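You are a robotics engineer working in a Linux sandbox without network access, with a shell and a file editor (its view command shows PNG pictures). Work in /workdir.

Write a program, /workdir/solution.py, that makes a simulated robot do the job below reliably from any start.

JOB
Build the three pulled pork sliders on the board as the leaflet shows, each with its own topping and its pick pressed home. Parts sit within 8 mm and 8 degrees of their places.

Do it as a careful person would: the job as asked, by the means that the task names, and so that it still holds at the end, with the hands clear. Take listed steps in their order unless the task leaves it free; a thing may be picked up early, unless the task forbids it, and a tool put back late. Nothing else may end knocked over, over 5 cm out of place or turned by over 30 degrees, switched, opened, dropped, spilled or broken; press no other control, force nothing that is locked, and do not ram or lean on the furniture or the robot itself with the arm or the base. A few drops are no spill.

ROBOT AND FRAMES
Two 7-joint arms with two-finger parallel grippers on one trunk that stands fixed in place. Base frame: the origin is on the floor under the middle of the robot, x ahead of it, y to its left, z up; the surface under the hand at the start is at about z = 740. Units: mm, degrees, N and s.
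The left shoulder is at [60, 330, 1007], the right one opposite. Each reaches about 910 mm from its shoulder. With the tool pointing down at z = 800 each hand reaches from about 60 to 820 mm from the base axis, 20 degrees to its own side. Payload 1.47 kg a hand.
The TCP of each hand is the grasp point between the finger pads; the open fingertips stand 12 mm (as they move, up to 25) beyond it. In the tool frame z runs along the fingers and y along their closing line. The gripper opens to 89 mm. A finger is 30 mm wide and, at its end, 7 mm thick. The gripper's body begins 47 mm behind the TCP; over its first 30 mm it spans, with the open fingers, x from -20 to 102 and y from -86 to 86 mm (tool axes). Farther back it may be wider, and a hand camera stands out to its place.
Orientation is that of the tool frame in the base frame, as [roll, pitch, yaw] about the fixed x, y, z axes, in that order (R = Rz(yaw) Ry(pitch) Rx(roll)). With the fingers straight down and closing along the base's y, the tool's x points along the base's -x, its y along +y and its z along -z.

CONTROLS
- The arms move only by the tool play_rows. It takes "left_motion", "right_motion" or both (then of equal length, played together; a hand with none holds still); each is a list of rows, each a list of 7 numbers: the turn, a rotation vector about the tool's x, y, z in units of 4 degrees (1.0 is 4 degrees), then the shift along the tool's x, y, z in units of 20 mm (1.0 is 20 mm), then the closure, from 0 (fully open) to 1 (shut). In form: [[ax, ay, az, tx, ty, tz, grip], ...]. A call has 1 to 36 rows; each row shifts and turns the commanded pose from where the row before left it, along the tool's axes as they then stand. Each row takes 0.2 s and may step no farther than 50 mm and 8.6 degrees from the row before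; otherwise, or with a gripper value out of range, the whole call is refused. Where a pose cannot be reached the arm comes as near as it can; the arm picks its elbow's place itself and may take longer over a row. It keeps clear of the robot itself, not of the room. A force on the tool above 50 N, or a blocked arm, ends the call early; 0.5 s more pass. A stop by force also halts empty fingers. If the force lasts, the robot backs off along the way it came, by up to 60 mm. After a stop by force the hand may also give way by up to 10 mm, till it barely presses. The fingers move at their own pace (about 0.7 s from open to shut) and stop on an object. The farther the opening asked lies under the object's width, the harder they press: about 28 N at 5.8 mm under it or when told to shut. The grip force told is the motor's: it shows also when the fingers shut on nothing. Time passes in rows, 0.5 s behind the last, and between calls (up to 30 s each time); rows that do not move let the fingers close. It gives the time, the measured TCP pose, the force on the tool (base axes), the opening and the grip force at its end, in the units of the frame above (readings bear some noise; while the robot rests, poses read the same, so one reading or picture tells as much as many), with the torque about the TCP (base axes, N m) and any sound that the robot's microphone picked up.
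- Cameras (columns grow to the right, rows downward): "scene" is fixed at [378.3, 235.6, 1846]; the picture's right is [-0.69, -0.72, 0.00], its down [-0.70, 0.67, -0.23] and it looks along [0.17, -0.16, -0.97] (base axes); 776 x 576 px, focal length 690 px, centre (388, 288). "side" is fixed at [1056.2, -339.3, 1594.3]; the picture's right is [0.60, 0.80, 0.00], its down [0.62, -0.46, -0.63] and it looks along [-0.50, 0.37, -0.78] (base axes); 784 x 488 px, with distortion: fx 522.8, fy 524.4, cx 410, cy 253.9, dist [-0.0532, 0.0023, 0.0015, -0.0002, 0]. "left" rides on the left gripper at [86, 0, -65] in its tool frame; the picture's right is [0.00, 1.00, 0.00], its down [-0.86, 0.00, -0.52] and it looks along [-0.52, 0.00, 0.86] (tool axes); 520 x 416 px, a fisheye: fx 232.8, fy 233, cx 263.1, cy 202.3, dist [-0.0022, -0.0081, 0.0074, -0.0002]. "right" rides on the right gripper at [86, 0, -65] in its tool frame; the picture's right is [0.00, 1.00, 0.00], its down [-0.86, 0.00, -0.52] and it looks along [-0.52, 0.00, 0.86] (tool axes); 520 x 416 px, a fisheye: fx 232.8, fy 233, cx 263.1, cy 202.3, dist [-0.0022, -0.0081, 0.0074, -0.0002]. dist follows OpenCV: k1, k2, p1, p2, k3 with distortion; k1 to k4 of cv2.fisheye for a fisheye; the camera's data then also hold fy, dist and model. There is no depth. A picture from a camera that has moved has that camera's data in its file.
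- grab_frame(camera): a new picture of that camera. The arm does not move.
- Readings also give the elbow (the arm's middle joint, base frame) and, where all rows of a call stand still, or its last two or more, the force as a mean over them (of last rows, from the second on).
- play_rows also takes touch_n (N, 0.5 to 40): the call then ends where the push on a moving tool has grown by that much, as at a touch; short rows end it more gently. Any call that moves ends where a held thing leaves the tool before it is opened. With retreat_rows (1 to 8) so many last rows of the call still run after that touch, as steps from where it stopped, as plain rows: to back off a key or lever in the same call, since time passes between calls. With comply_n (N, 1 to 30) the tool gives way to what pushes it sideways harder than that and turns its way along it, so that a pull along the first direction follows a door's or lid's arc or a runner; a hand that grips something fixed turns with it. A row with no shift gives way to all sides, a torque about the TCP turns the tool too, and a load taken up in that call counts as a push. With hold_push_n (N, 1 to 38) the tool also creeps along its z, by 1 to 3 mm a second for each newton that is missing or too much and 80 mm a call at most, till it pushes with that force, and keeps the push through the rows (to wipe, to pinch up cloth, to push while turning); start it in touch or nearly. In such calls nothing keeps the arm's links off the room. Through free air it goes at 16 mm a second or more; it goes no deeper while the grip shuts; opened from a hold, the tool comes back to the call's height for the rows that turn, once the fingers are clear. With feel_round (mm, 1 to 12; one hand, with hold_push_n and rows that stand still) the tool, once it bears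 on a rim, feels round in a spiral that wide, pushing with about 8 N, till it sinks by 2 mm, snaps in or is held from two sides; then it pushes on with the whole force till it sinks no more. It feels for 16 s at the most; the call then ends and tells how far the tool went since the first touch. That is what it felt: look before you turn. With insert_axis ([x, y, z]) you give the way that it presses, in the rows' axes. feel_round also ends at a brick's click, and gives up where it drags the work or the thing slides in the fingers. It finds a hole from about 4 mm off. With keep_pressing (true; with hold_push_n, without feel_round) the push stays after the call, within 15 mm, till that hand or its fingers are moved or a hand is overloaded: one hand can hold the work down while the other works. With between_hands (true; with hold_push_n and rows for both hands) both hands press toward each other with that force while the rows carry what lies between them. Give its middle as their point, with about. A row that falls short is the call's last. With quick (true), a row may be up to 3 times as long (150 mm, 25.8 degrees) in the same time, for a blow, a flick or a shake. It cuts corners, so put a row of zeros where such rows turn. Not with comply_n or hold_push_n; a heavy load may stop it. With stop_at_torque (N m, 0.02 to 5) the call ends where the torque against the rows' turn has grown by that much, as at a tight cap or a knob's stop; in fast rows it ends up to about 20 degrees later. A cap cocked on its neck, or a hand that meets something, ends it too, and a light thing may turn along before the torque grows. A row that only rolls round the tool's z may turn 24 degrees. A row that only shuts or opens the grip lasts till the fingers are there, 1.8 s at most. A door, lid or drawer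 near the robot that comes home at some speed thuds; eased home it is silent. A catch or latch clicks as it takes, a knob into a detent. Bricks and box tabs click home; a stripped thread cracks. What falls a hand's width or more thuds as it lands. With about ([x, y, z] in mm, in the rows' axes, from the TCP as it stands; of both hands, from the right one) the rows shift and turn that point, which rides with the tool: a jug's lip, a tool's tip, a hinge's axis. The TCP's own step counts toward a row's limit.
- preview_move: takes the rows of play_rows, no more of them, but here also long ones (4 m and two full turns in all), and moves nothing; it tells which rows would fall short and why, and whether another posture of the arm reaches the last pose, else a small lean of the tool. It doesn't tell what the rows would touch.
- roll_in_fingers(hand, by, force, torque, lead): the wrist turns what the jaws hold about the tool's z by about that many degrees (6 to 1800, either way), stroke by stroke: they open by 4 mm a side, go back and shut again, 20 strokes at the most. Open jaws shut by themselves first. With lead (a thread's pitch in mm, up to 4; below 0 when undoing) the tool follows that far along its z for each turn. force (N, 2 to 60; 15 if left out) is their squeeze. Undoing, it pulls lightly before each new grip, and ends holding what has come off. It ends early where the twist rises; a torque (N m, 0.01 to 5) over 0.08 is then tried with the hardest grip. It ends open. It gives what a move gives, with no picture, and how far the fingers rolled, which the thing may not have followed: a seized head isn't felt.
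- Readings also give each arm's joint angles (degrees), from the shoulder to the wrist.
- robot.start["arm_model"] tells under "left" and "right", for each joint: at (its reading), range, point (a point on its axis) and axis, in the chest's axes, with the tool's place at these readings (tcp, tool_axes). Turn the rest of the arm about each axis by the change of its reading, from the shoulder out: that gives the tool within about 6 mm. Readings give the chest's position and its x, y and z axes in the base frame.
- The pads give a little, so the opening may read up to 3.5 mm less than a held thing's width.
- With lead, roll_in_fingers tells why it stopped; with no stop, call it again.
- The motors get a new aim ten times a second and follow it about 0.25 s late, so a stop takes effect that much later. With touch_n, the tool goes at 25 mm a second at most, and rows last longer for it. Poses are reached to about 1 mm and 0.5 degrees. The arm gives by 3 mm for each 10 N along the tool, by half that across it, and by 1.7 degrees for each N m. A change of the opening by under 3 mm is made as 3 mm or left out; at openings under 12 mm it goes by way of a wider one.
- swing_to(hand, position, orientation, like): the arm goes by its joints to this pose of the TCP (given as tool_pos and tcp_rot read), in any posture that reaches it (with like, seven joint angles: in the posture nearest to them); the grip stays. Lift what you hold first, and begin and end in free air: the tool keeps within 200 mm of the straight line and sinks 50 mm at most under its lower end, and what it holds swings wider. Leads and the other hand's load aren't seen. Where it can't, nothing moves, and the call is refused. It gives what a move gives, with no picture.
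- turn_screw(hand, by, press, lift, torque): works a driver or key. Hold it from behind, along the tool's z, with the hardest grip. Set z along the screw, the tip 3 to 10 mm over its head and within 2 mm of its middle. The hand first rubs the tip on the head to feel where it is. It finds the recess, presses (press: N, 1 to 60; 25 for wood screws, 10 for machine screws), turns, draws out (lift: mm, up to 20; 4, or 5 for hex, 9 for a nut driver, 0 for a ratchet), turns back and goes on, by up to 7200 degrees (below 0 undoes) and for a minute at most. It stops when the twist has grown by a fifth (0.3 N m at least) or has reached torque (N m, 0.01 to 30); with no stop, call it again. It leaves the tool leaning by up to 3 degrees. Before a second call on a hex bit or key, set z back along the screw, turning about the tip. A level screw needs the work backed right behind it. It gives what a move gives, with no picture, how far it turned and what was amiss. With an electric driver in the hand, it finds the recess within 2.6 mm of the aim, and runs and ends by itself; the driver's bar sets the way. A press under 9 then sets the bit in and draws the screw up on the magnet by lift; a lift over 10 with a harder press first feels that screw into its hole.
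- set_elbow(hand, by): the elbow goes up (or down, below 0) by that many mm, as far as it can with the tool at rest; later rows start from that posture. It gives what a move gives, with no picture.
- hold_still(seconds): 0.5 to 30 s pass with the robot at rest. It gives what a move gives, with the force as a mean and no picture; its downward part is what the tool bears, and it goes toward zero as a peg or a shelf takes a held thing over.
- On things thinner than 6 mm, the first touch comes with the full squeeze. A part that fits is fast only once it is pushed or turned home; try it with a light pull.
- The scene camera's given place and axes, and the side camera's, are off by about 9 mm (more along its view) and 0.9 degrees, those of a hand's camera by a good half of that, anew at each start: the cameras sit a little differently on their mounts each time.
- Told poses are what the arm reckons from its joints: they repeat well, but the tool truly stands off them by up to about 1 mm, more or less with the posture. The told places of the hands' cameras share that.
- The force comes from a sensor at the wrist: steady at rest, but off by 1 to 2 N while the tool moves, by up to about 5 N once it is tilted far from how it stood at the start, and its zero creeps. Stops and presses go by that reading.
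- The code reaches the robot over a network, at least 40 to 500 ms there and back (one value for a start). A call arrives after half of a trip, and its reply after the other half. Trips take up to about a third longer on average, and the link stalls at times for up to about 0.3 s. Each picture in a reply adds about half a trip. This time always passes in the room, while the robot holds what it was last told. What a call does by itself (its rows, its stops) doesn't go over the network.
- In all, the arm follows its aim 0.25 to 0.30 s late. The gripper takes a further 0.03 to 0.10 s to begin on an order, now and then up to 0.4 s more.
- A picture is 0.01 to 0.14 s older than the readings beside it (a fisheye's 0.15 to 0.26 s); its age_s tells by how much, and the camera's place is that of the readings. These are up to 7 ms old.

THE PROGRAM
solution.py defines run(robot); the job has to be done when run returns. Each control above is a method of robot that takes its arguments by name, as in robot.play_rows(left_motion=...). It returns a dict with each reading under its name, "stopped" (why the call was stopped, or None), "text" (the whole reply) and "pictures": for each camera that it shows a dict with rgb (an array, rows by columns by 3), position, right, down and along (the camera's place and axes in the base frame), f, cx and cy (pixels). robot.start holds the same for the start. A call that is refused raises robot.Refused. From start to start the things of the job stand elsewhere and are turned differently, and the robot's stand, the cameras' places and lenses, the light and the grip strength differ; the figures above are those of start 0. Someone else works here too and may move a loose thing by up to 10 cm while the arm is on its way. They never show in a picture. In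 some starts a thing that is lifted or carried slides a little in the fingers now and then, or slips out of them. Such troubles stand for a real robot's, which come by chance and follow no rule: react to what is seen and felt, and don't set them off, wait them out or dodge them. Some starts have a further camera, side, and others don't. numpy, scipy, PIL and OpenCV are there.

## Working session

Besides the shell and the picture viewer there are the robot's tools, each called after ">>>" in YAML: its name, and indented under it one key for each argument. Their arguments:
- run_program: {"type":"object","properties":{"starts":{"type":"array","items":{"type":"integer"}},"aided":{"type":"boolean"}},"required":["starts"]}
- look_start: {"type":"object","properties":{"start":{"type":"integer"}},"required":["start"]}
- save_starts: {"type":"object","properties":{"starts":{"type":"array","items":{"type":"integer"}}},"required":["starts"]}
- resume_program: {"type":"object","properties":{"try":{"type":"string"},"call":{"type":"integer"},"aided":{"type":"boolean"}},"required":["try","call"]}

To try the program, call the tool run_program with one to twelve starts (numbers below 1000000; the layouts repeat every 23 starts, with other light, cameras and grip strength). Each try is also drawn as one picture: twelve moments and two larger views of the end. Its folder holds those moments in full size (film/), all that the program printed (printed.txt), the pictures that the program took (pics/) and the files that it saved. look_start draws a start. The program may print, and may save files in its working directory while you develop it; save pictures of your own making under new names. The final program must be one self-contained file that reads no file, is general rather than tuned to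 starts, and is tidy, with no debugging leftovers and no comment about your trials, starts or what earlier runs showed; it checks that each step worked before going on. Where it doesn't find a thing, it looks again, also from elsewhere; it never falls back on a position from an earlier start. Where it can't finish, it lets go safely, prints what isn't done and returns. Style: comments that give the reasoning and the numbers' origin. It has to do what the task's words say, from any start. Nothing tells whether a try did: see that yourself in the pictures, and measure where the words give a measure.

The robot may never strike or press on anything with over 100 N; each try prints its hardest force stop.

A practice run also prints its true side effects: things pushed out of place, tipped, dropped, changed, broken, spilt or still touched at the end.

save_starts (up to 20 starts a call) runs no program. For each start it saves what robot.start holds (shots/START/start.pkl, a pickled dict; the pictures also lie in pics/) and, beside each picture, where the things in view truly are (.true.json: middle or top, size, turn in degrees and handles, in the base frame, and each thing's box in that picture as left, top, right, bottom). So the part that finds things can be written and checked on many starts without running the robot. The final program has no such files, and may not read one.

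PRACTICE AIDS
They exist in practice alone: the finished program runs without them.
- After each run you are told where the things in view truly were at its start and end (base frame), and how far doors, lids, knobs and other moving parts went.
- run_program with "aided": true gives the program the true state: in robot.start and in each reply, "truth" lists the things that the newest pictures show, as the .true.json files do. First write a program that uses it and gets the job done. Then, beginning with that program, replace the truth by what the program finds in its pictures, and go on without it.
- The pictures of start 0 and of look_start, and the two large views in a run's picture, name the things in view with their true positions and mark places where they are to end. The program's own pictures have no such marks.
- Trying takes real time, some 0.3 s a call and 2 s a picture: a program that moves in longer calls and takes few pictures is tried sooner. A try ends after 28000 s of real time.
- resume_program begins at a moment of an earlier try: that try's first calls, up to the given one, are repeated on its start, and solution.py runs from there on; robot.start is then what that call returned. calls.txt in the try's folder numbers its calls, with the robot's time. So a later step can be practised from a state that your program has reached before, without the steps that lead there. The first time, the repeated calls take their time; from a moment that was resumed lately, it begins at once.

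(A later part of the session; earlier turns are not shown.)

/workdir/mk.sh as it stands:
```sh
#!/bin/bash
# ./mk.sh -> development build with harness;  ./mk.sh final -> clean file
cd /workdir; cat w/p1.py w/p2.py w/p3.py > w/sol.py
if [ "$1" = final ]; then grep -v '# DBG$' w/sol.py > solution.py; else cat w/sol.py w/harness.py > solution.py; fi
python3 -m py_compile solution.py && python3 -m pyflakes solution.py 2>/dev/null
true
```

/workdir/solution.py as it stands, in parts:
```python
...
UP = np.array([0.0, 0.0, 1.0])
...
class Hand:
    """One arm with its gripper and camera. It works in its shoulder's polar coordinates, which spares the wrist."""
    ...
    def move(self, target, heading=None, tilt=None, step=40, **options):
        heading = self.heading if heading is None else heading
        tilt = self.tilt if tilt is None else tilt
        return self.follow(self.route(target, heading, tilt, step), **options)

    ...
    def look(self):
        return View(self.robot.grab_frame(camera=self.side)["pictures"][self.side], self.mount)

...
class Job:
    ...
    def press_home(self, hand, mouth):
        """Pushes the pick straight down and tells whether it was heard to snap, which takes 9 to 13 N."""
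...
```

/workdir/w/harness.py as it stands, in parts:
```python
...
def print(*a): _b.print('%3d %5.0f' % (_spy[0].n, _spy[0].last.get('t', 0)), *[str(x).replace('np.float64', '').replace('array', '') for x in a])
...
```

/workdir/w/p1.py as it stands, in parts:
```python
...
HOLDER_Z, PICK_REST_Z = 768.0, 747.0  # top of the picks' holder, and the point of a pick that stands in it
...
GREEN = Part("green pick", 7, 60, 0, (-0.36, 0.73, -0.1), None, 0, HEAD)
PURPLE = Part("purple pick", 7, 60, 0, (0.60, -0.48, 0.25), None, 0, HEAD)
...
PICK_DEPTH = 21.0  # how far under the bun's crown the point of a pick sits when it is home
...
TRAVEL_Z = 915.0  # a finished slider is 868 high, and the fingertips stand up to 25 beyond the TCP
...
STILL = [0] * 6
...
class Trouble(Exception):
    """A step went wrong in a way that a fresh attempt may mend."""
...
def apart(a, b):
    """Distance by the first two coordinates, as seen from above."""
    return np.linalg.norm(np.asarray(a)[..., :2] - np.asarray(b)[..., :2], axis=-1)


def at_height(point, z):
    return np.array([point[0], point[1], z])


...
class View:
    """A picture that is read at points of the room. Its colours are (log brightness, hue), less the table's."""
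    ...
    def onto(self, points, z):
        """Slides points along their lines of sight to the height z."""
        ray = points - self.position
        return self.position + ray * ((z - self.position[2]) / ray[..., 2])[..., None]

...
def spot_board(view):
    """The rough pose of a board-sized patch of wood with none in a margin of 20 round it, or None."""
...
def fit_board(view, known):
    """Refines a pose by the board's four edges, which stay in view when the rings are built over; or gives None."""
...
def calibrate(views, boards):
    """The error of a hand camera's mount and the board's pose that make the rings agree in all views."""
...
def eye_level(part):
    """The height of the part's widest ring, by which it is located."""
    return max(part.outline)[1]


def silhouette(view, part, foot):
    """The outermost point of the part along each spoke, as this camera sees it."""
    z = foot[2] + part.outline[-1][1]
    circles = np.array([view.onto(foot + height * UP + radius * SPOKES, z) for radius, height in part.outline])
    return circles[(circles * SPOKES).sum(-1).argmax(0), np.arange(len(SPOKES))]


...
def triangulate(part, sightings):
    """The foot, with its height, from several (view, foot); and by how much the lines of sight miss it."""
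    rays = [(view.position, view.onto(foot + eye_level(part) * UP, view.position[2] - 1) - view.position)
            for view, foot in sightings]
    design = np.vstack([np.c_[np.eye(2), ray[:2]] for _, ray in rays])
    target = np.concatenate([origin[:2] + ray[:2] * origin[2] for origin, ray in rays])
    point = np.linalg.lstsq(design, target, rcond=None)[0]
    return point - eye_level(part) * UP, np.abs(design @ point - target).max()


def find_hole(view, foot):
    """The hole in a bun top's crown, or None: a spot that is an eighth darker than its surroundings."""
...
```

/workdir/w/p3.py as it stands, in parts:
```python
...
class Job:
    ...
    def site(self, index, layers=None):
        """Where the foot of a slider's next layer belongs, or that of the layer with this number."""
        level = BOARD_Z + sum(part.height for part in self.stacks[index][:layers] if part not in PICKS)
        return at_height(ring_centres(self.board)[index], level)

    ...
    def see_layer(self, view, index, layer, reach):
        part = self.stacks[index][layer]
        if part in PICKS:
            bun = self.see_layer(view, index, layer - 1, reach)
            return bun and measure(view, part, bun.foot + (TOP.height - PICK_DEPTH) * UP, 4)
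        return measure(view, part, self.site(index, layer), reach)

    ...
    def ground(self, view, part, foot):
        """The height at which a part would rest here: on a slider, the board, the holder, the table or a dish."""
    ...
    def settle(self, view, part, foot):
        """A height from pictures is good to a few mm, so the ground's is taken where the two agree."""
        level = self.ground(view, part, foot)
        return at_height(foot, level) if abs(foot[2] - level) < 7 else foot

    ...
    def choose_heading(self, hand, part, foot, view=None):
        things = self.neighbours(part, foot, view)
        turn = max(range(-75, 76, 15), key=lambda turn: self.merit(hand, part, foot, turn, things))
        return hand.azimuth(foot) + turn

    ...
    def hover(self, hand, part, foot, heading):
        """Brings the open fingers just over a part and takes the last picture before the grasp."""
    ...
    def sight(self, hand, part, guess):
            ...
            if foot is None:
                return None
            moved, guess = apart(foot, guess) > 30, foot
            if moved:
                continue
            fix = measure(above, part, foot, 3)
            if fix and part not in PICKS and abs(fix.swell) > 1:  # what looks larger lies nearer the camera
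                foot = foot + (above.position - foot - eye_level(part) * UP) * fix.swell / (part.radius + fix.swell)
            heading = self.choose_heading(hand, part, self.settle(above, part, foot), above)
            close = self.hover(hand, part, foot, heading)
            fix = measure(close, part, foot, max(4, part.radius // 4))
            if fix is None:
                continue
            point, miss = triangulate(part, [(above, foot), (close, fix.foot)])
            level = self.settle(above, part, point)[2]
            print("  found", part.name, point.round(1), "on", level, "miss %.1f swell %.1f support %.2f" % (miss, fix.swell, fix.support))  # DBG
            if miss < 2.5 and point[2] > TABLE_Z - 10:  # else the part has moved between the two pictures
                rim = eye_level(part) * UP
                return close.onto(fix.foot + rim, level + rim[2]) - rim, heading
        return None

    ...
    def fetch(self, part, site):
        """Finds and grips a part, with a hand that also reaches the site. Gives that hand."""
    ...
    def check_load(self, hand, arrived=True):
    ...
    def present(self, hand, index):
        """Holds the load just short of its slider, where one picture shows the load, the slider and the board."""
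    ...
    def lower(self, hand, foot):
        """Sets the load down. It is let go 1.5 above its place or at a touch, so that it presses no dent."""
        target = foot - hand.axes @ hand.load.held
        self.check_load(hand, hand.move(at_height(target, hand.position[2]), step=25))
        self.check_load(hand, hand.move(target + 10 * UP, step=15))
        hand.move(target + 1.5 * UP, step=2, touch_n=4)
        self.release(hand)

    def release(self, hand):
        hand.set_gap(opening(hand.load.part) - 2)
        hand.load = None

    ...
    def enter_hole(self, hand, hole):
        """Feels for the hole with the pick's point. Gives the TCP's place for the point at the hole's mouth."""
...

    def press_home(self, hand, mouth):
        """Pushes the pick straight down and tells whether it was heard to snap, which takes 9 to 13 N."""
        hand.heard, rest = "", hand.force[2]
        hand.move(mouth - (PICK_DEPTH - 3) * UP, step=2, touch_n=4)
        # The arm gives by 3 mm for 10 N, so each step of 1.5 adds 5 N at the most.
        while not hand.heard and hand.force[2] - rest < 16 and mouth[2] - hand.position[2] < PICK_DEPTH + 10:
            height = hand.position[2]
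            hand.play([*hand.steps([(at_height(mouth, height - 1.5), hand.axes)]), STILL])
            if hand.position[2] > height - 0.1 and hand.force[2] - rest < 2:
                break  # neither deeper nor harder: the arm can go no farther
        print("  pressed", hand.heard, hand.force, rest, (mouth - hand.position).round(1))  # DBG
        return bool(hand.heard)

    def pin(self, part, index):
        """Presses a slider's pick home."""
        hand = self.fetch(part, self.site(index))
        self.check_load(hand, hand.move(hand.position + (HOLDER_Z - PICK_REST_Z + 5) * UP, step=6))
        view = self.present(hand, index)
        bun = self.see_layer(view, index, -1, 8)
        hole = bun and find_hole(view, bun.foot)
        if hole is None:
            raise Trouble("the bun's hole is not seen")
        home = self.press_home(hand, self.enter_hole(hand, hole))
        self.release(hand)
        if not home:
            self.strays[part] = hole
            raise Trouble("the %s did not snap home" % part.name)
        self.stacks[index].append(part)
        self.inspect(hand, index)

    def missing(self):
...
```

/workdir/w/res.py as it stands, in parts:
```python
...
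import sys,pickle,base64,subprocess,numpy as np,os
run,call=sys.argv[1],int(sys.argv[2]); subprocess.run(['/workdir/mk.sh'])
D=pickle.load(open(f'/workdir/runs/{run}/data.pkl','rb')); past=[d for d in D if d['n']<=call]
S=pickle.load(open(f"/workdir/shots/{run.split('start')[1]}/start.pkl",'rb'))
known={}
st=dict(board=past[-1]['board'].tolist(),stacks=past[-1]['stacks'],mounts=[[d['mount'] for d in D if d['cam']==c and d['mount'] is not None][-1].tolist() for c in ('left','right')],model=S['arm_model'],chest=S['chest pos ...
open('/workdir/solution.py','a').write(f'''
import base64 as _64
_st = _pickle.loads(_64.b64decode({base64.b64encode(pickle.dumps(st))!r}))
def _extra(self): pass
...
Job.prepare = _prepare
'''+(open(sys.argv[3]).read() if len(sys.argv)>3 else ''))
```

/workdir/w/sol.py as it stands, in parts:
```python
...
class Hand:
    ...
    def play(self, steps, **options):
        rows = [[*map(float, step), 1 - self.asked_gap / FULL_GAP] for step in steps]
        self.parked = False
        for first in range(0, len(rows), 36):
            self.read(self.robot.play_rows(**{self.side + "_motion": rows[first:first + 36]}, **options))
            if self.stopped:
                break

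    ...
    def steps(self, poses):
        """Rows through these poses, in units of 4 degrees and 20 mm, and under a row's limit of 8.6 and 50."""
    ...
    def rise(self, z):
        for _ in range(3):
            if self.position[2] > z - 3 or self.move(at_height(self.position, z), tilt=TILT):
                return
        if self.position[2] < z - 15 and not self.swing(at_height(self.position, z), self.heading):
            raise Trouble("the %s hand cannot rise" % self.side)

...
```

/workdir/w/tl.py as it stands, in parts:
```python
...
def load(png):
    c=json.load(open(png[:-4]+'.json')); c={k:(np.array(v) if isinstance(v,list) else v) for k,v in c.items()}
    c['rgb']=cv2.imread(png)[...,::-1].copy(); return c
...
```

View /workdir/w/a.png

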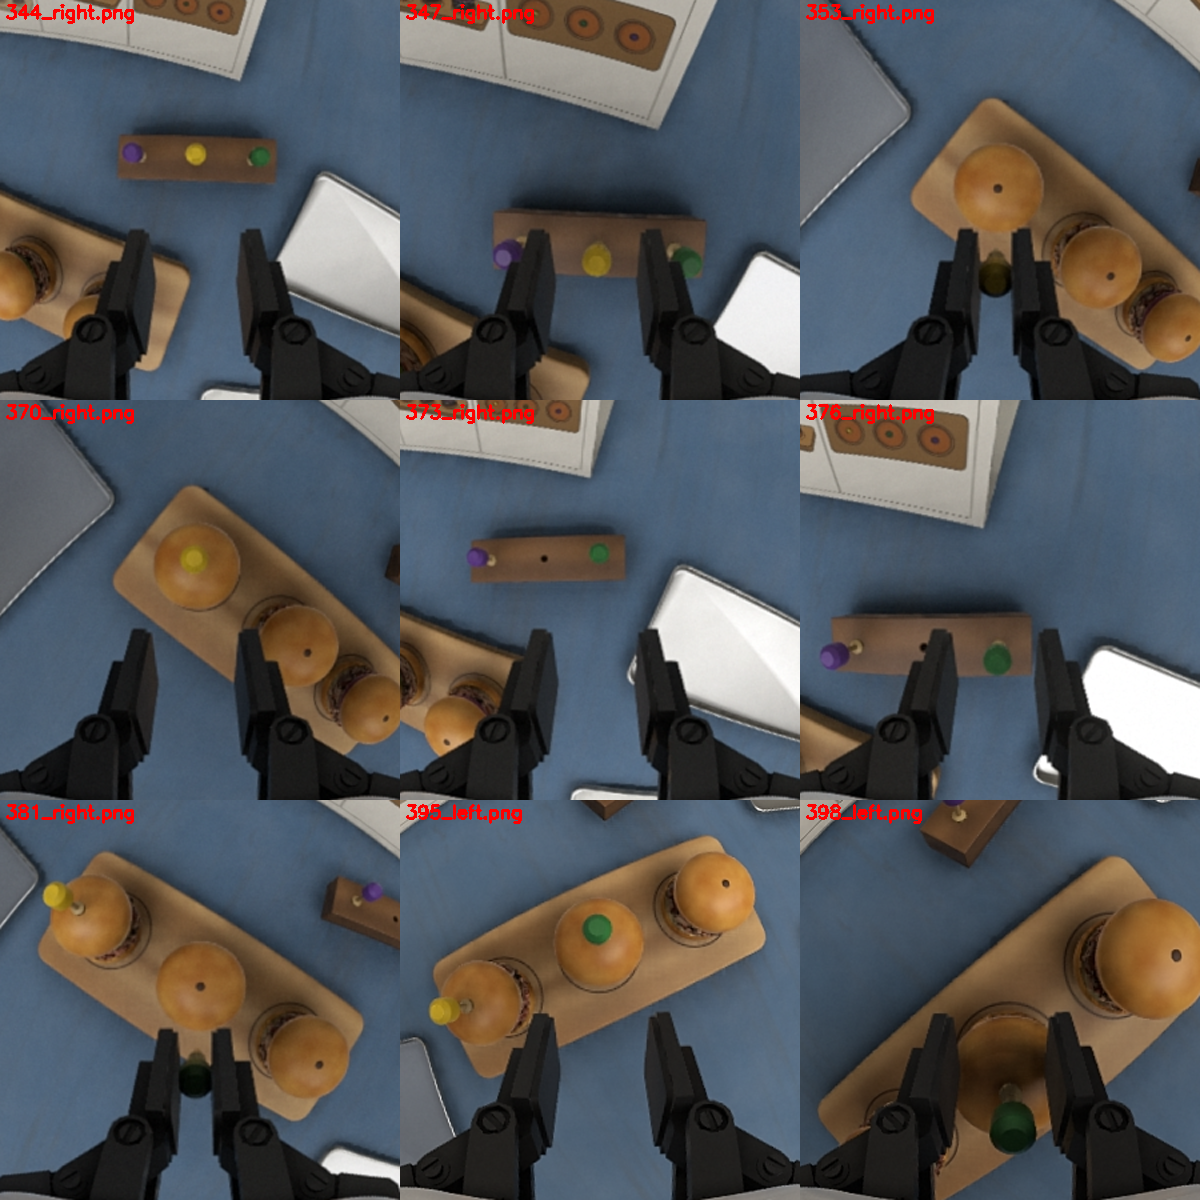

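```bash
cd /workdir && ./mk.sh && cat >> solution.py <<'EOF'
def _run(robot):
    job = Job(robot); hand = job.hands[1]; hand.asked_gap = 0
    mouth = hand.position - 8 * UP
    _read = Hand.read
    def read(self, reply):
        _read(self, reply); print((self.position - mouth).round(1), self.force, self.gap, self.grip_force, self.joints, repr(self.heard), self.stopped[:60])
    Hand.read = read
    hand.move(mouth - 8 * UP, step=1, touch_n=2.5)
    print(job.press_home(hand, mouth))
    hand.look()
EOF
python3 - <<'EOF'
import glob,json,re
# low pictures of the later part
for f in sorted(glob.glob('/workdir/runs/062_start308/pics/*.json'),key=lambda f:int(re.search(r'(\d+)_\w+.json',f)[1])):
    n=int(re.search(r'(\d+)_\w+.json',f)[1]); j=json.load(open(f))
    if n>390 and j['position'][2]<1010: print(f.split('/')[-1][:-5],[round(x) for x in j['position']],end='; ')
EOF
```

```text
398_left [699, -22, 949]; 404_left [694, -19, 950]; 410_left [697, -19, 950]; 421_left [700, -23, 948]; 427_left [703, 3, 948]; 437_left [700, -15, 951]; 444_left [701, 3, 949]; 460_left [702, 12, 967]; 466_left [693, -21, 950]; 477_right [691, 30, 967]; 483_right [693, 40, 951]; 493_left [694, -17, 966]; 499_left [701, 3, 949]; 505_left [701, 3, 948]; 523_right [693, 34, 948]; 529_right [689, 40, 952]; 549_left [698, 1, 949]; 555_left [700, 2, 948]; 561_left [698, 0, 948]; 572_left [692, -20, 950]; 578_left [695, 4, 948]; 588_left [702, 4, 949]; 594_left [693, 4, 948]; 607_left [697, 10, 967]; 613_left [699, 1, 949]; 624_right [686, 31, 967]; 631_right [686, 43, 952]; 641_left [700, 3, 967]; 647_left [696, 2, 948]; 653_left [698, 2, 948]; 672_right [688, 34, 949]; 678_right [685, 38, 952]; 699_left [695, 1, 948]; 705_left [695, 1, 948]; 711_left [695, 0, 948]; 722_left [689, -22, 950];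 728_left [688, -8, 950]; 738_left [699, 5, 948]; 744_left [692, 2, 948]; 757_left [688, 2, 967]; 763_left [693, -2, 950]; 774_right [683, 29, 966]; 780_right [686, 42, 952]; 790_left [696, 2, 966]; 797_left [693, 3, 948]; 803_left [694, 2, 949]; 820_right [685, 34, 949]; 826_right [685, 38, 951]; 841_left [693, -19, 950]; 847_left [686, -9, 950]; 859_left [693, -1, 949]; 865_left [697, 0, 948]; 871_left [694, 0, 948]; 881_left [689, -23, 949]; 887_left [688, -4, 950]; 897_left [700, 4, 949]; 903_left [691, 2, 949]; 915_left [697, 10, 966]; 922_left [696, -3, 948]; 934_right [686, 30, 967]; 940_right [688, 39, 952]; 950_left [699, 0, 967]; 956_left [697, 2, 948]; 962_left [698, -2, 948]; 981_right [691, 30, 948]; 987_right [694, 33, 948]; 1001_right [697, 34, 948]; 1007_right [691, 29, 948]; 1019_left [697, -25, 948]; 1025_left [695, -22, 949]; 1031_left [699, -24, 948]; 1041_right [703, 30, 948]; 1047_right [699, 30, 948]; 1058_left [705, -24, 947]; 1069_right [607, 23, 947]; 1075_right [608, 29, 947]; 1081_right [608, 30, 946]; 1091_left [609, 9, 966]; 1097_left [610, -2, 946]; 1103_left [610, -4, 947]; 1119_left [611, 2, 947]; 1125_left [610, -3, 946]; 1133_left [607, -3, 947]; 1139_left [609, -2, 947]; 1145_left [610, -4, 946]; 1160_left [614, -3, 947]; 1166_left [613, -2, 947]; 1174_left [613, -4, 946]; 1180_left [611, -4, 948]; 1186_left [610, -3, 947]; 1194_left [610, -5, 946]; 1200_left [610, -4, 947]; 1206_left [610, -4, 947]; 1215_right [607, 22, 946]; 1221_right [607, 29, 947]; 1227_right [608, 31, 946]; 1236_left [608, 8, 967]; 1243_left [610, -1, 947]; 1249_left [610, -3, 947]; 1265_left [606, -3, 947]; 1271_left [609, -4, 947]; 1277_left [610, -4, 947]; 
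```

>>> resume_program:
  try: "062_start308"
  call: 339
  aided: true

```text
start 308: the program ran to its end; ended at 571 s after 13 calls; force stops 0; side effects: ws pick1 is still touched; picture: runs/063_start308/film.png
truly, at the start (base frame, mm): slider board middle [656.0, 12.0, 749.0], turned -93.0 degrees; bun bottom middle [589.0, 447.0, 752.0], turned -106.0 degrees; pulled pork portion middle [757.0, -260.0, 753.0], turned -101.0 degrees; coleslaw portion middle [542.0, -308.0, 749.0], turned -87.0 degrees; bun top middle [680.0, 422.0, 757.0], turned -106.0 degrees; bun bottom middle [566.0, 365.0, 752.0], turned -106.0 degrees; pulled pork portion middle [741.0, -343.0, 753.0], turned -101.0 degrees; pickle slice middle [546.0, -385.0, 749.0], turned -87.0 degrees; bun top middle [657.0, 340.0, 757.0], turned -106.0 degrees; bun bottom middle [544.0, 283.0, 752.0], turned -106.0 degrees; pulled pork portion middle [725.0, -427.0, 753.0], turned -101.0 degrees; onion slice middle [537.0, -230.0, 749.0], turned -87.0 degrees; bun top middle [634.0, 258.0, 757.0], turned -106.0 degrees; yellow pick middle [798.0, -113.0, 777.0], turned -76.0 degrees; green pick middle [808.0, -157.0, 777.0], turned -76.0 degrees; purple pick middle [787.0, -70.0, 777.0], turned -76.0 degrees
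truly, at the end (base frame, mm): slider board middle [656.0, 12.0, 749.0], turned -93.0 degrees; bun bottom middle [651.0, -76.0, 766.0], turned -151.0 degrees; pulled pork portion middle [662.0, 99.0, 783.0], turned -70.0 degrees; coleslaw portion middle [661.0, 99.0, 797.0], turned -54.0 degrees; bun top middle [651.0, -78.0, 815.0], turned -149.0 degrees; bun bottom middle [657.0, 11.0, 766.0], turned -137.0 degrees; pulled pork portion middle [657.0, 11.0, 783.0], turned -71.0 degrees; pickle slice middle [659.0, 13.0, 796.0], turned -51.0 degrees; bun top middle [659.0, 10.0, 814.0], turned -129.0 degrees; bun bottom middle [660.0, 101.0, 766.0], turned -121.0 degrees; pulled pork portion middle [650.0, -78.0, 783.0], turned -70.0 degrees; onion slice middle [652.0, -77.0, 797.0], turned -75.0 degrees; bun top middle [661.0, 101.0, 815.0], turned -121.0 degrees; yellow pick middle [661.0, 101.0, 838.0], turned -58.0 degrees; green pick middle [659.0, 10.0, 837.0], turned -59.0 degrees; purple pick middle [787.0, -69.0, 777.0], turned -76.0 degrees
                                                                                                                                                                                                                                                                                                                                                                                                                                                                                                                                                                                                                                                                                                                                                                                                                                                                                                                                                                                                                                                                                                                                                                                                                                                                                                                                                                                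                                                                                                                                                                                                                                                                                                                                                                                                                                                                                                                                                                                                                                                                                                                                                                                                                                                                                                                                                                                                                                                                                                                                                                                                                  .
```

```bash
cd /workdir && cut -c1-220 runs/063_start308/printed.txt | head -40; grep -h pressed runs/0[456]*/printed.txt | sed 's/.*pressed//' | awk '{print}' | python3 -c "
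import sys,re,numpy as np
R=[]
for l in sys.stdin:
    m=re.search(r'\[([-\d. ]+)\] ([-\d.]+) \[([-\d. ]+)\]',l)
    if m: R.append((float(m[1].split()[2])-float(m[2]),float(m[3].split()[2]),bool(l[:l.index('[')].strip())))
R=np.array(R);print(len(R),R[:,2].mean());print(np.percentile(R[:,0],[0,1,5,50,95,99,100]),np.percentile(R[:,1],[0,1,5,50,95,99,100]))"
```

```text
  1   555 [-0.2  0.6 -8. ] [ 0.4 -0.4  0.3] 14.0 27.4 [ 27.5  29.    2.1 103.1  -1.   17.9   0.3] '' 
  2   557 [  0.5  -0.1 -18.6] [ 0.4 -0.4  0.4] 14.0 27.7 [ 28.   30.1   1.5 103.6  -1.6  16.2   0.7] '' 
  3   559 [  0.5   0.2 -19.7] [ 0.4 -0.5  0.5] 14.0 28.6 [ 28.   30.2   1.5 103.6  -1.6  16.1   0.8] '' 
  4   560 [ -0.5  -0.1 -20.4] [ 0.5 -0.5  1.7] 14.0 28.3 [ 28.1  30.1   1.4 104.   -1.7  15.8   0.8] '' 
  5   561 [ -0.4  -0.1 -20.8] [ 0.3 -0.4  3.2] 14.0 27.7 [ 28.1  30.1   1.4 104.   -1.7  15.7   0.8] '' 
  6   563 [  0.2   0.  -21.8] [ 0.  -0.6  4. ] 14.0 28.5 [ 28.1  30.3   1.4 103.9  -1.7  15.6   0.8] '' 
  7   564 [  0.6   0.1 -22.6] [ 0.1 -0.9  5.3] 14.0 27.6 [ 28.1  30.5   1.4 103.8  -1.7  15.4   0.8] '' 
  8   565 [  0.1   0.2 -22.6] [ 0.6 -0.7  5.8] 14.0 27.9 [ 28.2  30.4   1.3 104.   -1.8  15.1   0.9] '' 
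  9   567 [  0.5   0.2 -23. ] [ 0.1 -0.5  7.5] 14.0 28.2 [ 28.1  30.5   1.4 104.   -1.7  14.9   0.8] '' 
 10   568 [  0.1   0.2 -23.4] [ 0.5 -0.7  8.2] 14.0 28.2 [ 28.2  30.4   1.4 104.2  -1.8  14.6   0.9] '' 
 11   570 [  0.1   0.2 -23.9] [ 0.3 -0.7  9.1] 14.0 28.1 [ 28.2  30.5   1.4 104.3  -1.8  14.4   0.9] '' 
 12   571    >> heard: snap
 12   571 [  0.7   0.4 -23.1] [ 0.  -0.7 11.6] 14.0 27.8 [ 28.1  30.5   1.4 104.2  -1.8  14.3   0.9] 'snap' 
 12   571   pressed snap [ 0.  -0.7 11.6] 0.3 [-0.7 -0.4 23.1]
 12   571 True
 13   571    ~ AT bun top [659.0, 10.0, 814.0] tilt 0 pic 0
 13   571    ~ held green pick [659.0, 10.0, 837.0] tilt 0 pic 0
 13   571 mounts [[0.0, 0.0, 0.0, 0.0, 0.0, 0.0], [0.0, 0.0, 0.0, 0.0, 0.0, 0.0]]
                                                                                                                                                                                                                            
88 1.0
[ 8.6    8.6    9.035 10.3   11.9   12.591 13.2  ] [19.4   21.053 21.6   22.2   23.73  24.039 24.3  ]
```

```bash
cd /workdir && cat > solution.py <<'EOF'
def run(robot):
    s = robot.start
    print(s["right_tool_pos"], s["right_wrist_force"], s.get("heard"), s["stopped"])
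EOF
```

```text
(no output)
```

>>> resume_program:
  try: "062_start308"
  call: 345

```text
start 308: the program ran to its end; ended at 563 s after 0 calls; force stops 0; side effects: none; picture: runs/064_start308/film.png
truly, at the start (base frame, mm): slider board middle [656.0, 12.0, 749.0], turned -93.0 degrees; bun bottom middle [589.0, 447.0, 752.0], turned -106.0 degrees; pulled pork portion middle [757.0, -260.0, 753.0], turned -101.0 degrees; coleslaw portion middle [542.0, -308.0, 749.0], turned -87.0 degrees; bun top middle [680.0, 422.0, 757.0], turned -106.0 degrees; bun bottom middle [566.0, 365.0, 752.0], turned -106.0 degrees; pulled pork portion middle [741.0, -343.0, 753.0], turned -101.0 degrees; pickle slice middle [546.0, -385.0, 749.0], turned -87.0 degrees; bun top middle [657.0, 340.0, 757.0], turned -106.0 degrees; bun bottom middle [544.0, 283.0, 752.0], turned -106.0 degrees; pulled pork portion middle [725.0, -427.0, 753.0], turned -101.0 degrees; onion slice middle [537.0, -230.0, 749.0], turned -87.0 degrees; bun top middle [634.0, 258.0, 757.0], turned -106.0 degrees; yellow pick middle [798.0, -113.0, 777.0], turned -76.0 degrees; green pick middle [808.0, -157.0, 777.0], turned -76.0 degrees; purple pick middle [787.0, -70.0, 777.0], turned -76.0 degrees
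truly, at the end (base frame, mm): slider board middle [656.0, 12.0, 749.0], turned -93.0 degrees; bun bottom middle [651.0, -76.0, 766.0], turned -151.0 degrees; pulled pork portion middle [662.0, 99.0, 783.0], turned -70.0 degrees; coleslaw portion middle [661.0, 99.0, 797.0], turned -54.0 degrees; bun top middle [651.0, -78.0, 815.0], turned -149.0 degrees; bun bottom middle [656.0, 11.0, 766.0], turned -137.0 degrees; pulled pork portion middle [657.0, 11.0, 783.0], turned -71.0 degrees; pickle slice middle [658.0, 13.0, 797.0], turned -51.0 degrees; bun top middle [657.0, 10.0, 815.0], turned -130.0 degrees; bun bottom middle [660.0, 101.0, 766.0], turned -121.0 degrees; pulled pork portion middle [650.0, -78.0, 783.0], turned -70.0 degrees; onion slice middle [652.0, -77.0, 797.0], turned -75.0 degrees; bun top middle [661.0, 101.0, 815.0], turned -121.0 degrees; yellow pick middle [661.0, 101.0, 838.0], turned -58.0 degrees; green pick middle [657.0, 11.0, 839.0], turned -59.0 degrees; purple pick middle [787.0, -69.0, 777.0], turned -76.0 degrees
[653.3, 7.0, 876.3] [0.4, -0.3, 0.5] None None
```

>>> resume_program:
  try: "062_start308"
  call: 344

```text
start 308: the program ran to its end; ended at 562 s after 0 calls; force stops 0; side effects: none; picture: runs/065_start308/film.png
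truly, at the start (base frame, mm): slider board middle [656.0, 12.0, 749.0], turned -93.0 degrees; bun bottom middle [589.0, 447.0, 752.0], turned -106.0 degrees; pulled pork portion middle [757.0, -260.0, 753.0], turned -101.0 degrees; coleslaw portion middle [542.0, -308.0, 749.0], turned -87.0 degrees; bun top middle [680.0, 422.0, 757.0], turned -106.0 degrees; bun bottom middle [566.0, 365.0, 752.0], turned -106.0 degrees; pulled pork portion middle [741.0, -343.0, 753.0], turned -101.0 degrees; pickle slice middle [546.0, -385.0, 749.0], turned -87.0 degrees; bun top middle [657.0, 340.0, 757.0], turned -106.0 degrees; bun bottom middle [544.0, 283.0, 752.0], turned -106.0 degrees; pulled pork portion middle [725.0, -427.0, 753.0], turned -101.0 degrees; onion slice middle [537.0, -230.0, 749.0], turned -87.0 degrees; bun top middle [634.0, 258.0, 757.0], turned -106.0 degrees; yellow pick middle [798.0, -113.0, 777.0], turned -76.0 degrees; green pick middle [808.0, -157.0, 777.0], turned -76.0 degrees; purple pick middle [787.0, -70.0, 777.0], turned -76.0 degrees
truly, at the end (base frame, mm): slider board middle [656.0, 12.0, 749.0], turned -93.0 degrees; bun bottom middle [651.0, -76.0, 766.0], turned -151.0 degrees; pulled pork portion middle [662.0, 99.0, 783.0], turned -70.0 degrees; coleslaw portion middle [661.0, 99.0, 797.0], turned -54.0 degrees; bun top middle [651.0, -78.0, 815.0], turned -149.0 degrees; bun bottom middle [656.0, 11.0, 766.0], turned -137.0 degrees; pulled pork portion middle [657.0, 11.0, 783.0], turned -71.0 degrees; pickle slice middle [658.0, 13.0, 797.0], turned -51.0 degrees; bun top middle [657.0, 10.0, 815.0], turned -130.0 degrees; bun bottom middle [660.0, 101.0, 766.0], turned -121.0 degrees; pulled pork portion middle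 [650.0, -78.0, 783.0], turned -70.0 degrees; onion slice middle [652.0, -77.0, 797.0], turned -75.0 degrees; bun top middle [661.0, 101.0, 815.0], turned -121.0 degrees; yellow pick middle [661.0, 101.0, 838.0], turned -58.0 degrees; green pick middle [657.0, 11.0, 839.0], turned -59.0 degrees; purple pick middle [787.0, -69.0, 777.0], turned -76.0 degrees
[653.3, 7.0, 876.2] [0.3, -0.3, 0.6] None None
```

```bash
cd /workdir && python3 - <<'EOF'
p='w/p3.py'; s=open(p).read()
old=s[s.index('    def press_home(self, hand, mouth):'):s.index('        self.release(hand)\n        if not home:')]
new='''    def press_home(self, hand, mouth):
        """Pushes the pick straight down and tells whether it is home. It is heard to snap in at 9 to 13 N."""
        hand.heard, rest = "", hand.force[2]
        hand.move(at_height(mouth, min(mouth[2] - PICK_DEPTH + 3, hand.position[2])), step=2, touch_n=4)
        # The arm gives by 3 mm for 10 N, so a step of 1.5 adds 5 N at the most. It may not follow so small a step.
        for step in [1.5] * 15 + [2.5] * 10:
            push, depth = hand.force[2] - rest, mouth[2] - hand.position[2]
            if hand.heard or push > 16 or depth > PICK_DEPTH + 10:
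                break
            hand.play([*hand.steps([(at_height(mouth, hand.position[2] - step), hand.axes)]), STILL])
            print("    step", hand.force, (mouth - hand.position).round(1))  # DBG
        print("  pressed", hand.heard, hand.force, rest, (mouth - hand.position).round(1))  # DBG
        return bool(hand.heard) or push > 16 and depth > PICK_DEPTH

    def pin(self, part, index):
        """Presses a slider's pick home."""
        hand = self.fetch(part, self.site(index))
        hole = at_height(hand.load.source, self.site(index)[2])
        if apart(hole, self.site(index)) < 10:  # an earlier attempt has left the pick standing in the bun
            mouth = hand.position + hole - hand.load.source
        else:
            self.check_load(hand, hand.move(hand.position + (HOLDER_Z - PICK_REST_Z + 5) * UP, step=6))
            view = self.present(hand, index)
            bun = self.see_layer(view, index, -1, 8)
            hole = bun and find_hole(view, bun.foot)
            if hole is None:
                raise Trouble("the bun's hole is not seen")
            mouth = self.enter_hole(hand, hole)
        home = self.press_home(hand, mouth)
'''
s=s.replace(old,new)

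old='''            heading = self.choose_heading(hand, part, self.settle(above, part, foot), above)
            close = self.hover(hand, part, foot, heading)
'''
new='''            # Nothing lies lower than its ground, and the hand must not go down as if it did.
            foot = slide(above, part, foot, max(foot[2], self.ground(above, part, foot)))
            heading = self.choose_heading(hand, part, self.settle(above, part, foot), above)
            close = self.hover(hand, part, foot, heading)
'''
assert old in s; s=s.replace(old,new)
old='''                rim = eye_level(part) * UP
                return close.onto(fix.foot + rim, level + rim[2]) - rim, heading
'''
new='''                return slide(close, part, fix.foot, level), heading
'''
assert old in s; s=s.replace(old,new)
open(p,'w').write(s)

p='w/p1.py'; s=open(p).read()
old='''def silhouette(view, part, foot):
'''
new='''def slide(view, part, foot, z):
    """The foot that the part has if it is seen in the same direction, but stands at the height z."""
    rim = eye_level(part) * UP
    return view.onto(foot + rim, z + rim[2]) - rim


def silhouette(view, part, foot):
'''
assert old in s; s=s.replace(old,new)
old='''    rays = [(view.position, view.onto(foot + eye_level(part) * UP, view.position[2] - 1) - view.position)
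'''
assert old in s
open(p,'w').write(s)
EOF
cat > w/mounts.py <<'EOF'
# recompute the mounts of an unaided run from its saved pictures; build a resume program
import sys,glob,json,re,cv2,numpy as np,pickle,base64,subprocess
sys.path.insert(0,'/workdir/w'); subprocess.run(['/workdir/mk.sh']); from sol import *
run,call=sys.argv[1],int(sys.argv[2]); stacks=eval(sys.argv[3])
def load(f):
    j=json.load(open(f)); j['rgb']=cv2.imread(f[:-4]+'png')[...,::-1]; return j
F=sorted(glob.glob(f'/workdir/runs/{run}/pics/*.json'),key=lambda f:int(re.search(r'(\d+)_\w+.json',f)[1]))
F=[f for f in F if '/000_' not in f]
board=spot_board(View(load([f for f in F if 'scene' in f][0])))-[0,0,180]; mounts={}
for side in ('right','left'):
    V=[View(load(f)) for f in F if side in f.split('/')[-1]][:6]
    board=fit_board(V[0],board); mounts[side],board=calibrate(V[1:],[fit_board(v,board) for v in V[1:]])
S=pickle.load(open(f"/workdir/shots/{run.split('start')[1]}/start.pkl",'rb'))
st=dict(board=board.tolist(),stacks=stacks,mounts=[mounts['left'].tolist(),mounts['right'].tolist()],model=S['arm_model'],chest=S['chest position'],call=call)
src=open('/workdir/w/res.py').read(); tpl=src[src.index("f'''")+4:src.index("'''+(open")]
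open('/workdir/solution.py','a').write(tpl.replace('{base64.b64encode(pickle.dumps(st))!r}',repr(base64.b64encode(pickle.dumps(st))))+(open(sys.argv[4]).read() if len(sys.argv)>4 else ''))
EOF
cat > w/e1.py <<'EOF'
def _extra(self):
    self.strays[GREEN] = self.site(1)
    self.loose = [(k, f) for k, f in self.loose if k is PURPLE]
    self.hands[1].rise(TRAVEL_Z)
EOF
```

```text
(no output)
```

>>> save_starts:
  starts: [308,307]

```text
shots/308: start.pkl, pics/000_scene.true.json, pics/000_right.true.json, pics/000_left.true.json, pics/000_side.true.json
shots/307: start.pkl, pics/000_scene.true.json, pics/000_right.true.json, pics/000_left.true.json, pics/000_side.true.json
```

```bash
cd /workdir && python3 w/mounts.py 062_start308 346 "[['bun bottom','pulled pork','coleslaw','bun top','yellow pick'],['bun bottom','pulled pork','pickle','bun top'],['bun bottom','pulled pork','onion','bun top']]" w/e1.py && tail -12 solution.py | cut -c1-150
```

```text
  calibrated 689 [0.12, 0.34] [4.36, 1.65, -1.43, -0.01, -0.04, -0.46, 656.18, 10.33, -93.45]
  calibrated 686 [0.14, 0.47] [-0.02, 8.06, 4.98, 0.8, -0.51, -0.44, 656.8, 12.32, -93.17]
def _prepare(self):
    self.robot.start = dict(self.robot.start, arm_model=_st['model']); self.robot.start['chest position'] = _st['chest']; _spy[0].n = _st['call']
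    self.board = np.array(_st['board']); self.stacks = [[next(p for p in PARTS if p.name == n) for n in s] for s in _st['stacks']]
    for h, m in zip(self.hands, _st['mounts']):
        h.mount = np.array(m); h.asked_gap = h.gap - (1.5 if h.holds() else 0); h.parked = h.position[2] > 970
    self.note(View(self.robot.grab_frame(camera="scene")["pictures"]["scene"]), PARTS, WORK_AREA)
    _extra(self)
Job.prepare = _prepare
def _extra(self):
    self.strays[GREEN] = self.site(1)
    self.loose = [(k, f) for k, f in self.loose if k is PURPLE]
    self.hands[1].rise(TRAVEL_Z)
```

>>> resume_program:
  try: "062_start308"
  call: 346
  aided: true

```text
start 308: the program ran to its end; ended at 669 s after 60 calls; force stops 0; side effects: none; picture: runs/067_start308/film.png
truly, at the start (base frame, mm): slider board middle [656.0, 12.0, 749.0], turned -93.0 degrees; bun bottom middle [589.0, 447.0, 752.0], turned -106.0 degrees; pulled pork portion middle [757.0, -260.0, 753.0], turned -101.0 degrees; coleslaw portion middle [542.0, -308.0, 749.0], turned -87.0 degrees; bun top middle [680.0, 422.0, 757.0], turned -106.0 degrees; bun bottom middle [566.0, 365.0, 752.0], turned -106.0 degrees; pulled pork portion middle [741.0, -343.0, 753.0], turned -101.0 degrees; pickle slice middle [546.0, -385.0, 749.0], turned -87.0 degrees; bun top middle [657.0, 340.0, 757.0], turned -106.0 degrees; bun bottom middle [544.0, 283.0, 752.0], turned -106.0 degrees; pulled pork portion middle [725.0, -427.0, 753.0], turned -101.0 degrees; onion slice middle [537.0, -230.0, 749.0], turned -87.0 degrees; bun top middle [634.0, 258.0, 757.0], turned -106.0 degrees; yellow pick middle [798.0, -113.0, 777.0], turned -76.0 degrees; green pick middle [808.0, -157.0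, 777.0], turned -76.0 degrees; purple pick middle [787.0, -70.0, 777.0], turned -76.0 degrees
truly, at the end (base frame, mm): slider board middle [656.0, 12.0, 749.0], turned -93.0 degrees; bun bottom middle [651.0, -76.0, 766.0], turned -151.0 degrees; pulled pork portion middle [662.0, 99.0, 783.0], turned -70.0 degrees; coleslaw portion middle [661.0, 99.0, 797.0], turned -54.0 degrees; bun top middle [652.0, -78.0, 815.0], turned -149.0 degrees; bun bottom middle [657.0, 11.0, 766.0], turned -137.0 degrees; pulled pork portion middle [657.0, 11.0, 783.0], turned -71.0 degrees; pickle slice middle [659.0, 13.0, 797.0], turned -51.0 degrees; bun top middle [659.0, 11.0, 815.0], turned -130.0 degrees; bun bottom middle [660.0, 101.0, 766.0], turned -121.0 degrees; pulled pork portion middle [651.0, -78.0, 783.0], turned -70.0 degrees; onion slice middle [652.0, -77.0, 797.0], turned -75.0 degrees; bun top middle [661.0, 101.0, 815.0], turned -121.0 degrees; yellow pick middle [661.0, 101.0, 838.0], turned -58.0 degrees; green pick middle [659.0, 11.0, 837.0], turned -58.0 degrees; purple pick middle [652.0, -78.0, 838.0], turned -73.0 degrees
                                                                                                                                                                                                                                                                                                                                                                                                                                                                                                                                                                                                                                                                                                                                                                                                                                                                                                                                                                                                                                                                                                                                                                                                                                                                                 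                                                                                                                                                                                                                                                                                                                                                                                                                                                                                                                                                                                                                                                                                                                                                                                                                                                                                                                                                                                                                                                                                                                                                                                                                                                                                                                 .
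```

```bash
cd /workdir && cut -c1-200 runs/066_start308/printed.txt | head -60
```

```text
cut: runs/066_start308/printed.txt: No such file or directory
```

```bash
cd /workdir && cut -c1-200 runs/067_start308/printed.txt | head -70; ls runs/062_start307/pics/*.png | xargs -n1 basename | sed 's/.png//' | tr '\n' ' '
```

```text
348   570   short [ 2.3 -0.4  2.5] 3.4072910514402155 [ -3.7 -16.3 -21.6 142.1 -13.5  23.6   9.6]
354   579   found green pick [658.3  11.  813.7] on 808.0 miss 0.1 swell 0.1 support 1.00
356   584   grip 13.6 28.0 [0.2 0.7 1.2]
358   586     step [0.3 0.4 2.4] [ 0.3  0.1 22.4]
359   587     step [0.2 0.7 3.3] [ 0.2  0.1 22.7]
360   589     step [-0.3  0.6  4.2] [-0.2  0.3 23.1]
361   590     step [-0.2  0.5  5.5] [-0.4  0.1 23.3]
362   591     step [-0.2  1.   6.9] [-0.4  0.2 23.6]
363   593     step [-0.1  0.6  8.1] [-0.3 -0.3 24.2]
364   594    >> heard: snap
364   594     step [-0.7  1.  11. ] [-0.2  0.2 23.7]
364   594   pressed snap [-0.7  1.  11. ] 1.2 [-0.2  0.2 23.7]
366   598   short [-1.3  0.2 -9.2] 9.293546147730714 [ 53.3  28.9 -27.4 103.7  29.2  22.6 -20. ]
369   600    ~ AT green pick [659.0, 11.0, 837.0] tilt 0 pic 3
369   600   inspect 1 green pick [ 2.7 -0.5] swell 0.1 support 1.00
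375   612   found purple pick [786.6 -70.7 747.4] on 747.0 miss 0.2 swell 0.5 support 1.00
377   617   grip 14.0 28.2 [ 0.  -0.3  0.4]
380   621    ~ held purple pick [620.0, -88.0, 871.0] tilt 1 pic 6
380   621   below (([-1. , -1.3]), (-0.2), (0.98))
383   629   poke [650.9 -79.4 829. ] 0 0 [0.5 0.3 7.7] [ 0.3 -0.5  0.6]
385   632     step [ 0.2 -0.6  0.4] [-0.1  0.4 19.2]
386   634     step [ 0.4 -0.6  2.6] [ 0.3 -0.1 20.1]
387   635     step [ 0.  -0.7  4. ] [ 0.1 -0.3 20.6]
388   636     step [-0.1 -0.8  5.1] [-0.3 -0.6 20.6]
389   638     step [ 0.  -0.7  6.9] [-0.6 -0.6 20.9]
390   639     step [ 0.2 -0.2  7.8] [-0.6 -0.1 21. ]
391   640     step [ 1.  -0.2  8.8] [ 0.2  0.4 21.1]
392   642    >> heard: snap
392   642     step [ 0.1 -0.8 10.3] [-0.4 -0.  21.8]
392   642   pressed snap [ 0.1 -0.8 10.3] 0.6 [-0.4 -0.  21.8]
394   645   short [-1.1 -0.8 -9. ] 9.102197536858892 [ 24.2  19.8  -1.3 113.8   0.7  17.1  -0.4]
397   648    ~ AT purple pick [652.0, -78.0, 838.0] tilt 0 pic 7
397   648   inspect 2 purple pick [ 1.  -1.4] swell 0.3 support 1.00
400   655   inspect 0 yellow pick [0.3 1.3] swell 0.6 support 1.00
402   657   inspect 1 green pick [ 2.7 -0.3] swell 0.1 support 1.00
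405   665   inspect 2 purple pick [ 0.9 -1.6] swell 0.4 support 1.00
405   665 The three sliders are built.
406   669 mounts [[-0.02, 8.06, 4.98, 0.8, -0.51, -0.44], [4.36, 1.65, -1.43, -0.01, -0.04, -0.46]]
                                                                                                                                                                                                        
000_left 000_right 000_scene 000_side 006_scene 009_right 011_right 013_right 016_right 018_right 021_right 027_left 030_left 032_left 034_left 037_left 039_left 044_left 048_left 051_left 055_left 060_left 069_left 071_left 075_left 080_left 091_left 093_left 097_left 102_left 110_left 114_right 117_right 122_right 130_right 132_right 136_right 140_right 148_right 151_right 154_right 159_right 166_right 169_right 172_right 188_right 190_right 192_right 195_right 197_right 200_right 203_right 207_right 211_right 221_right 223_right 226_right 231_right 238_right 241_right 244_right 248_right 256_right 260_left 263_left 268_left 275_left 277_left 280_left 285_left 292_left 294_left 298_left 302_left 312_left 316_right 319_right 325_right 344_right 346_right 349_right 354_right 373_right 377_left 380_left 385_left 402_left 404_left 406_left 408_left 
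```

```bash
cd /workdir && sed -n 165,192p runs/062_start307/calls.txt | awk '{printf "%s:%s:%s ", $1,$2,substr($4,1,4)}'; ./mk.sh
```

```text
165:267.6:play 166:267.8:grab 167:271.5:play 168:273.0:play 169:273.2:grab 170:274.8:play 171:276.5:play 172:276.6:grab 173:278.9:play 174:280.4:play 175:280.6:grab 176:283.2:play 177:284.5:play 178:288.6:play 179:288.7:grab 180:290.4:play 181:291.5:play 182:293.4:play 183:294.7:play 184:296.2:play 185:297.5:play 186:300.9:swin 187:302.2:play 188:302.4:grab 189:305.8:play 190:306.0:grab 191:307.5:play 192:309.0:play 
```

>>> run_program:
  starts: [307]
  aided: true

```text
start 307: the program ran to its end; ended at 739 s after 453 calls; force stops 0; side effects: none; picture: runs/068_start307/film.png
truly, at the start (base frame, mm): slider board middle [505.0, 75.0, 749.0], turned 31.0 degrees; bun bottom middle [540.0, 455.0, 752.0], turned -74.0 degrees; pulled pork portion middle [662.0, -144.0, 753.0], turned -81.0 degrees; coleslaw portion middle [447.0, -207.0, 749.0], turned -61.0 degrees; bun top middle [631.0, 481.0, 757.0], turned -74.0 degrees; bun bottom middle [564.0, 374.0, 752.0], turned -74.0 degrees; pulled pork portion middle [674.0, -228.0, 753.0], turned -81.0 degrees; pickle slice middle [486.0, -275.0, 749.0], turned -61.0 degrees; bun top middle [654.0, 399.0, 757.0], turned -74.0 degrees; bun bottom middle [587.0, 292.0, 752.0], turned -74.0 degrees; pulled pork portion middle [687.0, -312.0, 753.0], turned -81.0 degrees; onion slice middle [409.0, -140.0, 749.0], turned -61.0 degrees; bun top middle [677.0, 318.0, 757.0], turned -74.0 degrees; yellow pick middle [733.0, 9.0, 777.0], turned -124.0 degrees; green pick middle [708.0, -28.0, 777.0], turned -124.0 degrees; purple pick middle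 [758.0, 47.0, 777.0], turned -124.0 degrees
truly, at the end (base frame, mm): slider board middle [505.0, 75.0, 749.0], turned 31.0 degrees; bun bottom middle [427.0, 28.0, 766.0], turned -102.0 degrees; pulled pork portion middle [581.0, 121.0, 783.0], turned -59.0 degrees; coleslaw portion middle [580.0, 121.0, 797.0], turned -58.0 degrees; bun top middle [428.0, 30.0, 815.0], turned -128.0 degrees; bun bottom middle [503.0, 75.0, 766.0], turned -93.0 degrees; pulled pork portion middle [503.0, 76.0, 783.0], turned -48.0 degrees; pickle slice middle [505.0, 75.0, 796.0], turned -70.0 degrees; bun top middle [507.0, 75.0, 814.0], turned -109.0 degrees; bun bottom middle [579.0, 120.0, 766.0], turned -78.0 degrees; pulled pork portion middle [428.0, 27.0, 783.0], turned -38.0 degrees; onion slice middle [430.0, 29.0, 797.0], turned -44.0 degrees; bun top middle [583.0, 120.0, 815.0], turned -79.0 degrees; yellow pick middle [583.0, 120.0, 838.0], turned -110.0 degrees; green pick middle [507.0, 75.0, 837.0], turned -107.0 degrees; purple pick middle [428.0, 30.0, 838.0], turned -140.0 degrees
                                                                                                                                                                                                                                                                                                                                                                                                                                                                                                                                                                                                                                                                                                                                                                                                                                                                                                                                                                                                                                                                                                                                                                                                                                                                                                                                       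                                                                                                                                                                                                                                                                                                                                                                                                                                                                                                                                                                                                                                                                                                                                                                                                                                                                                                                                                                                                                                                                                                                                                                                                                                                           .
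```

```bash
cd /workdir && grep -n -E "short|Setback|>>|refused" runs/068_start307/printed.txt | cut -c1-220
```

```text
19: 76   130   short [-2.3  1.1  1.9] 3.1606400531199648 [  76.5    7.3  -27.4  142.4  135.4   -2.1 -124.9]
48:142   235    >> right hand out of reach, approached as far as the arm can: row 14 (row 14: 
49:142   235   short [ -0.9 -29.4  -1.2] 29.451020753208006 [ 175.3  -76.2  -92.9   95.2   79.6  -67.4 -125.1]
50:142   235 Setback: the coleslaw did not get to its place.
55:173   286    >> stopped in row 16 (right hand): the held thing left the tool; the commanded (43.9, 0.0, [531.2, 79.2, 832.8])
56:176   289 Setback: the coleslaw slipped out of the fingers.
66:243   402    >> stopped in row 9 (right hand): the force on the tool changed by as much as  (47.6, 4.8, [522.7, -428.6, 775.6])
78:283   464    >> stopped in row 2 (right hand): the held thing left the tool; the commanded  (43.5, 3.1, [484.2, -276.9, 773.1])
107:353   576    >> stopped in row 2 (left hand): the held thing left the tool; the commanded p (53.0, 2.9, [629.4, 479.6, 772.7])
126:386   633    >> heard: snap
129:388   637   short [-0.4 -0.6 -8.4] 8.43089556334317 [ 52.4  28.4 -12.7 101.3  13.8  22.2  -9.7]
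145:414   676    >> heard: snap
148:416   679   short [-1.3 -1.7 -9. ] 9.250945897582595 [ 58.4  13.6 -15.7 123.6  11.1  13.9  -7.8]
162:441   723    >> heard: snap
165:443   727   short [-0.6  1.1 -6.5] 6.619667665374149 [ 33.4  -9.    6.2 150.2   3.6   9.3  -2.5]
```

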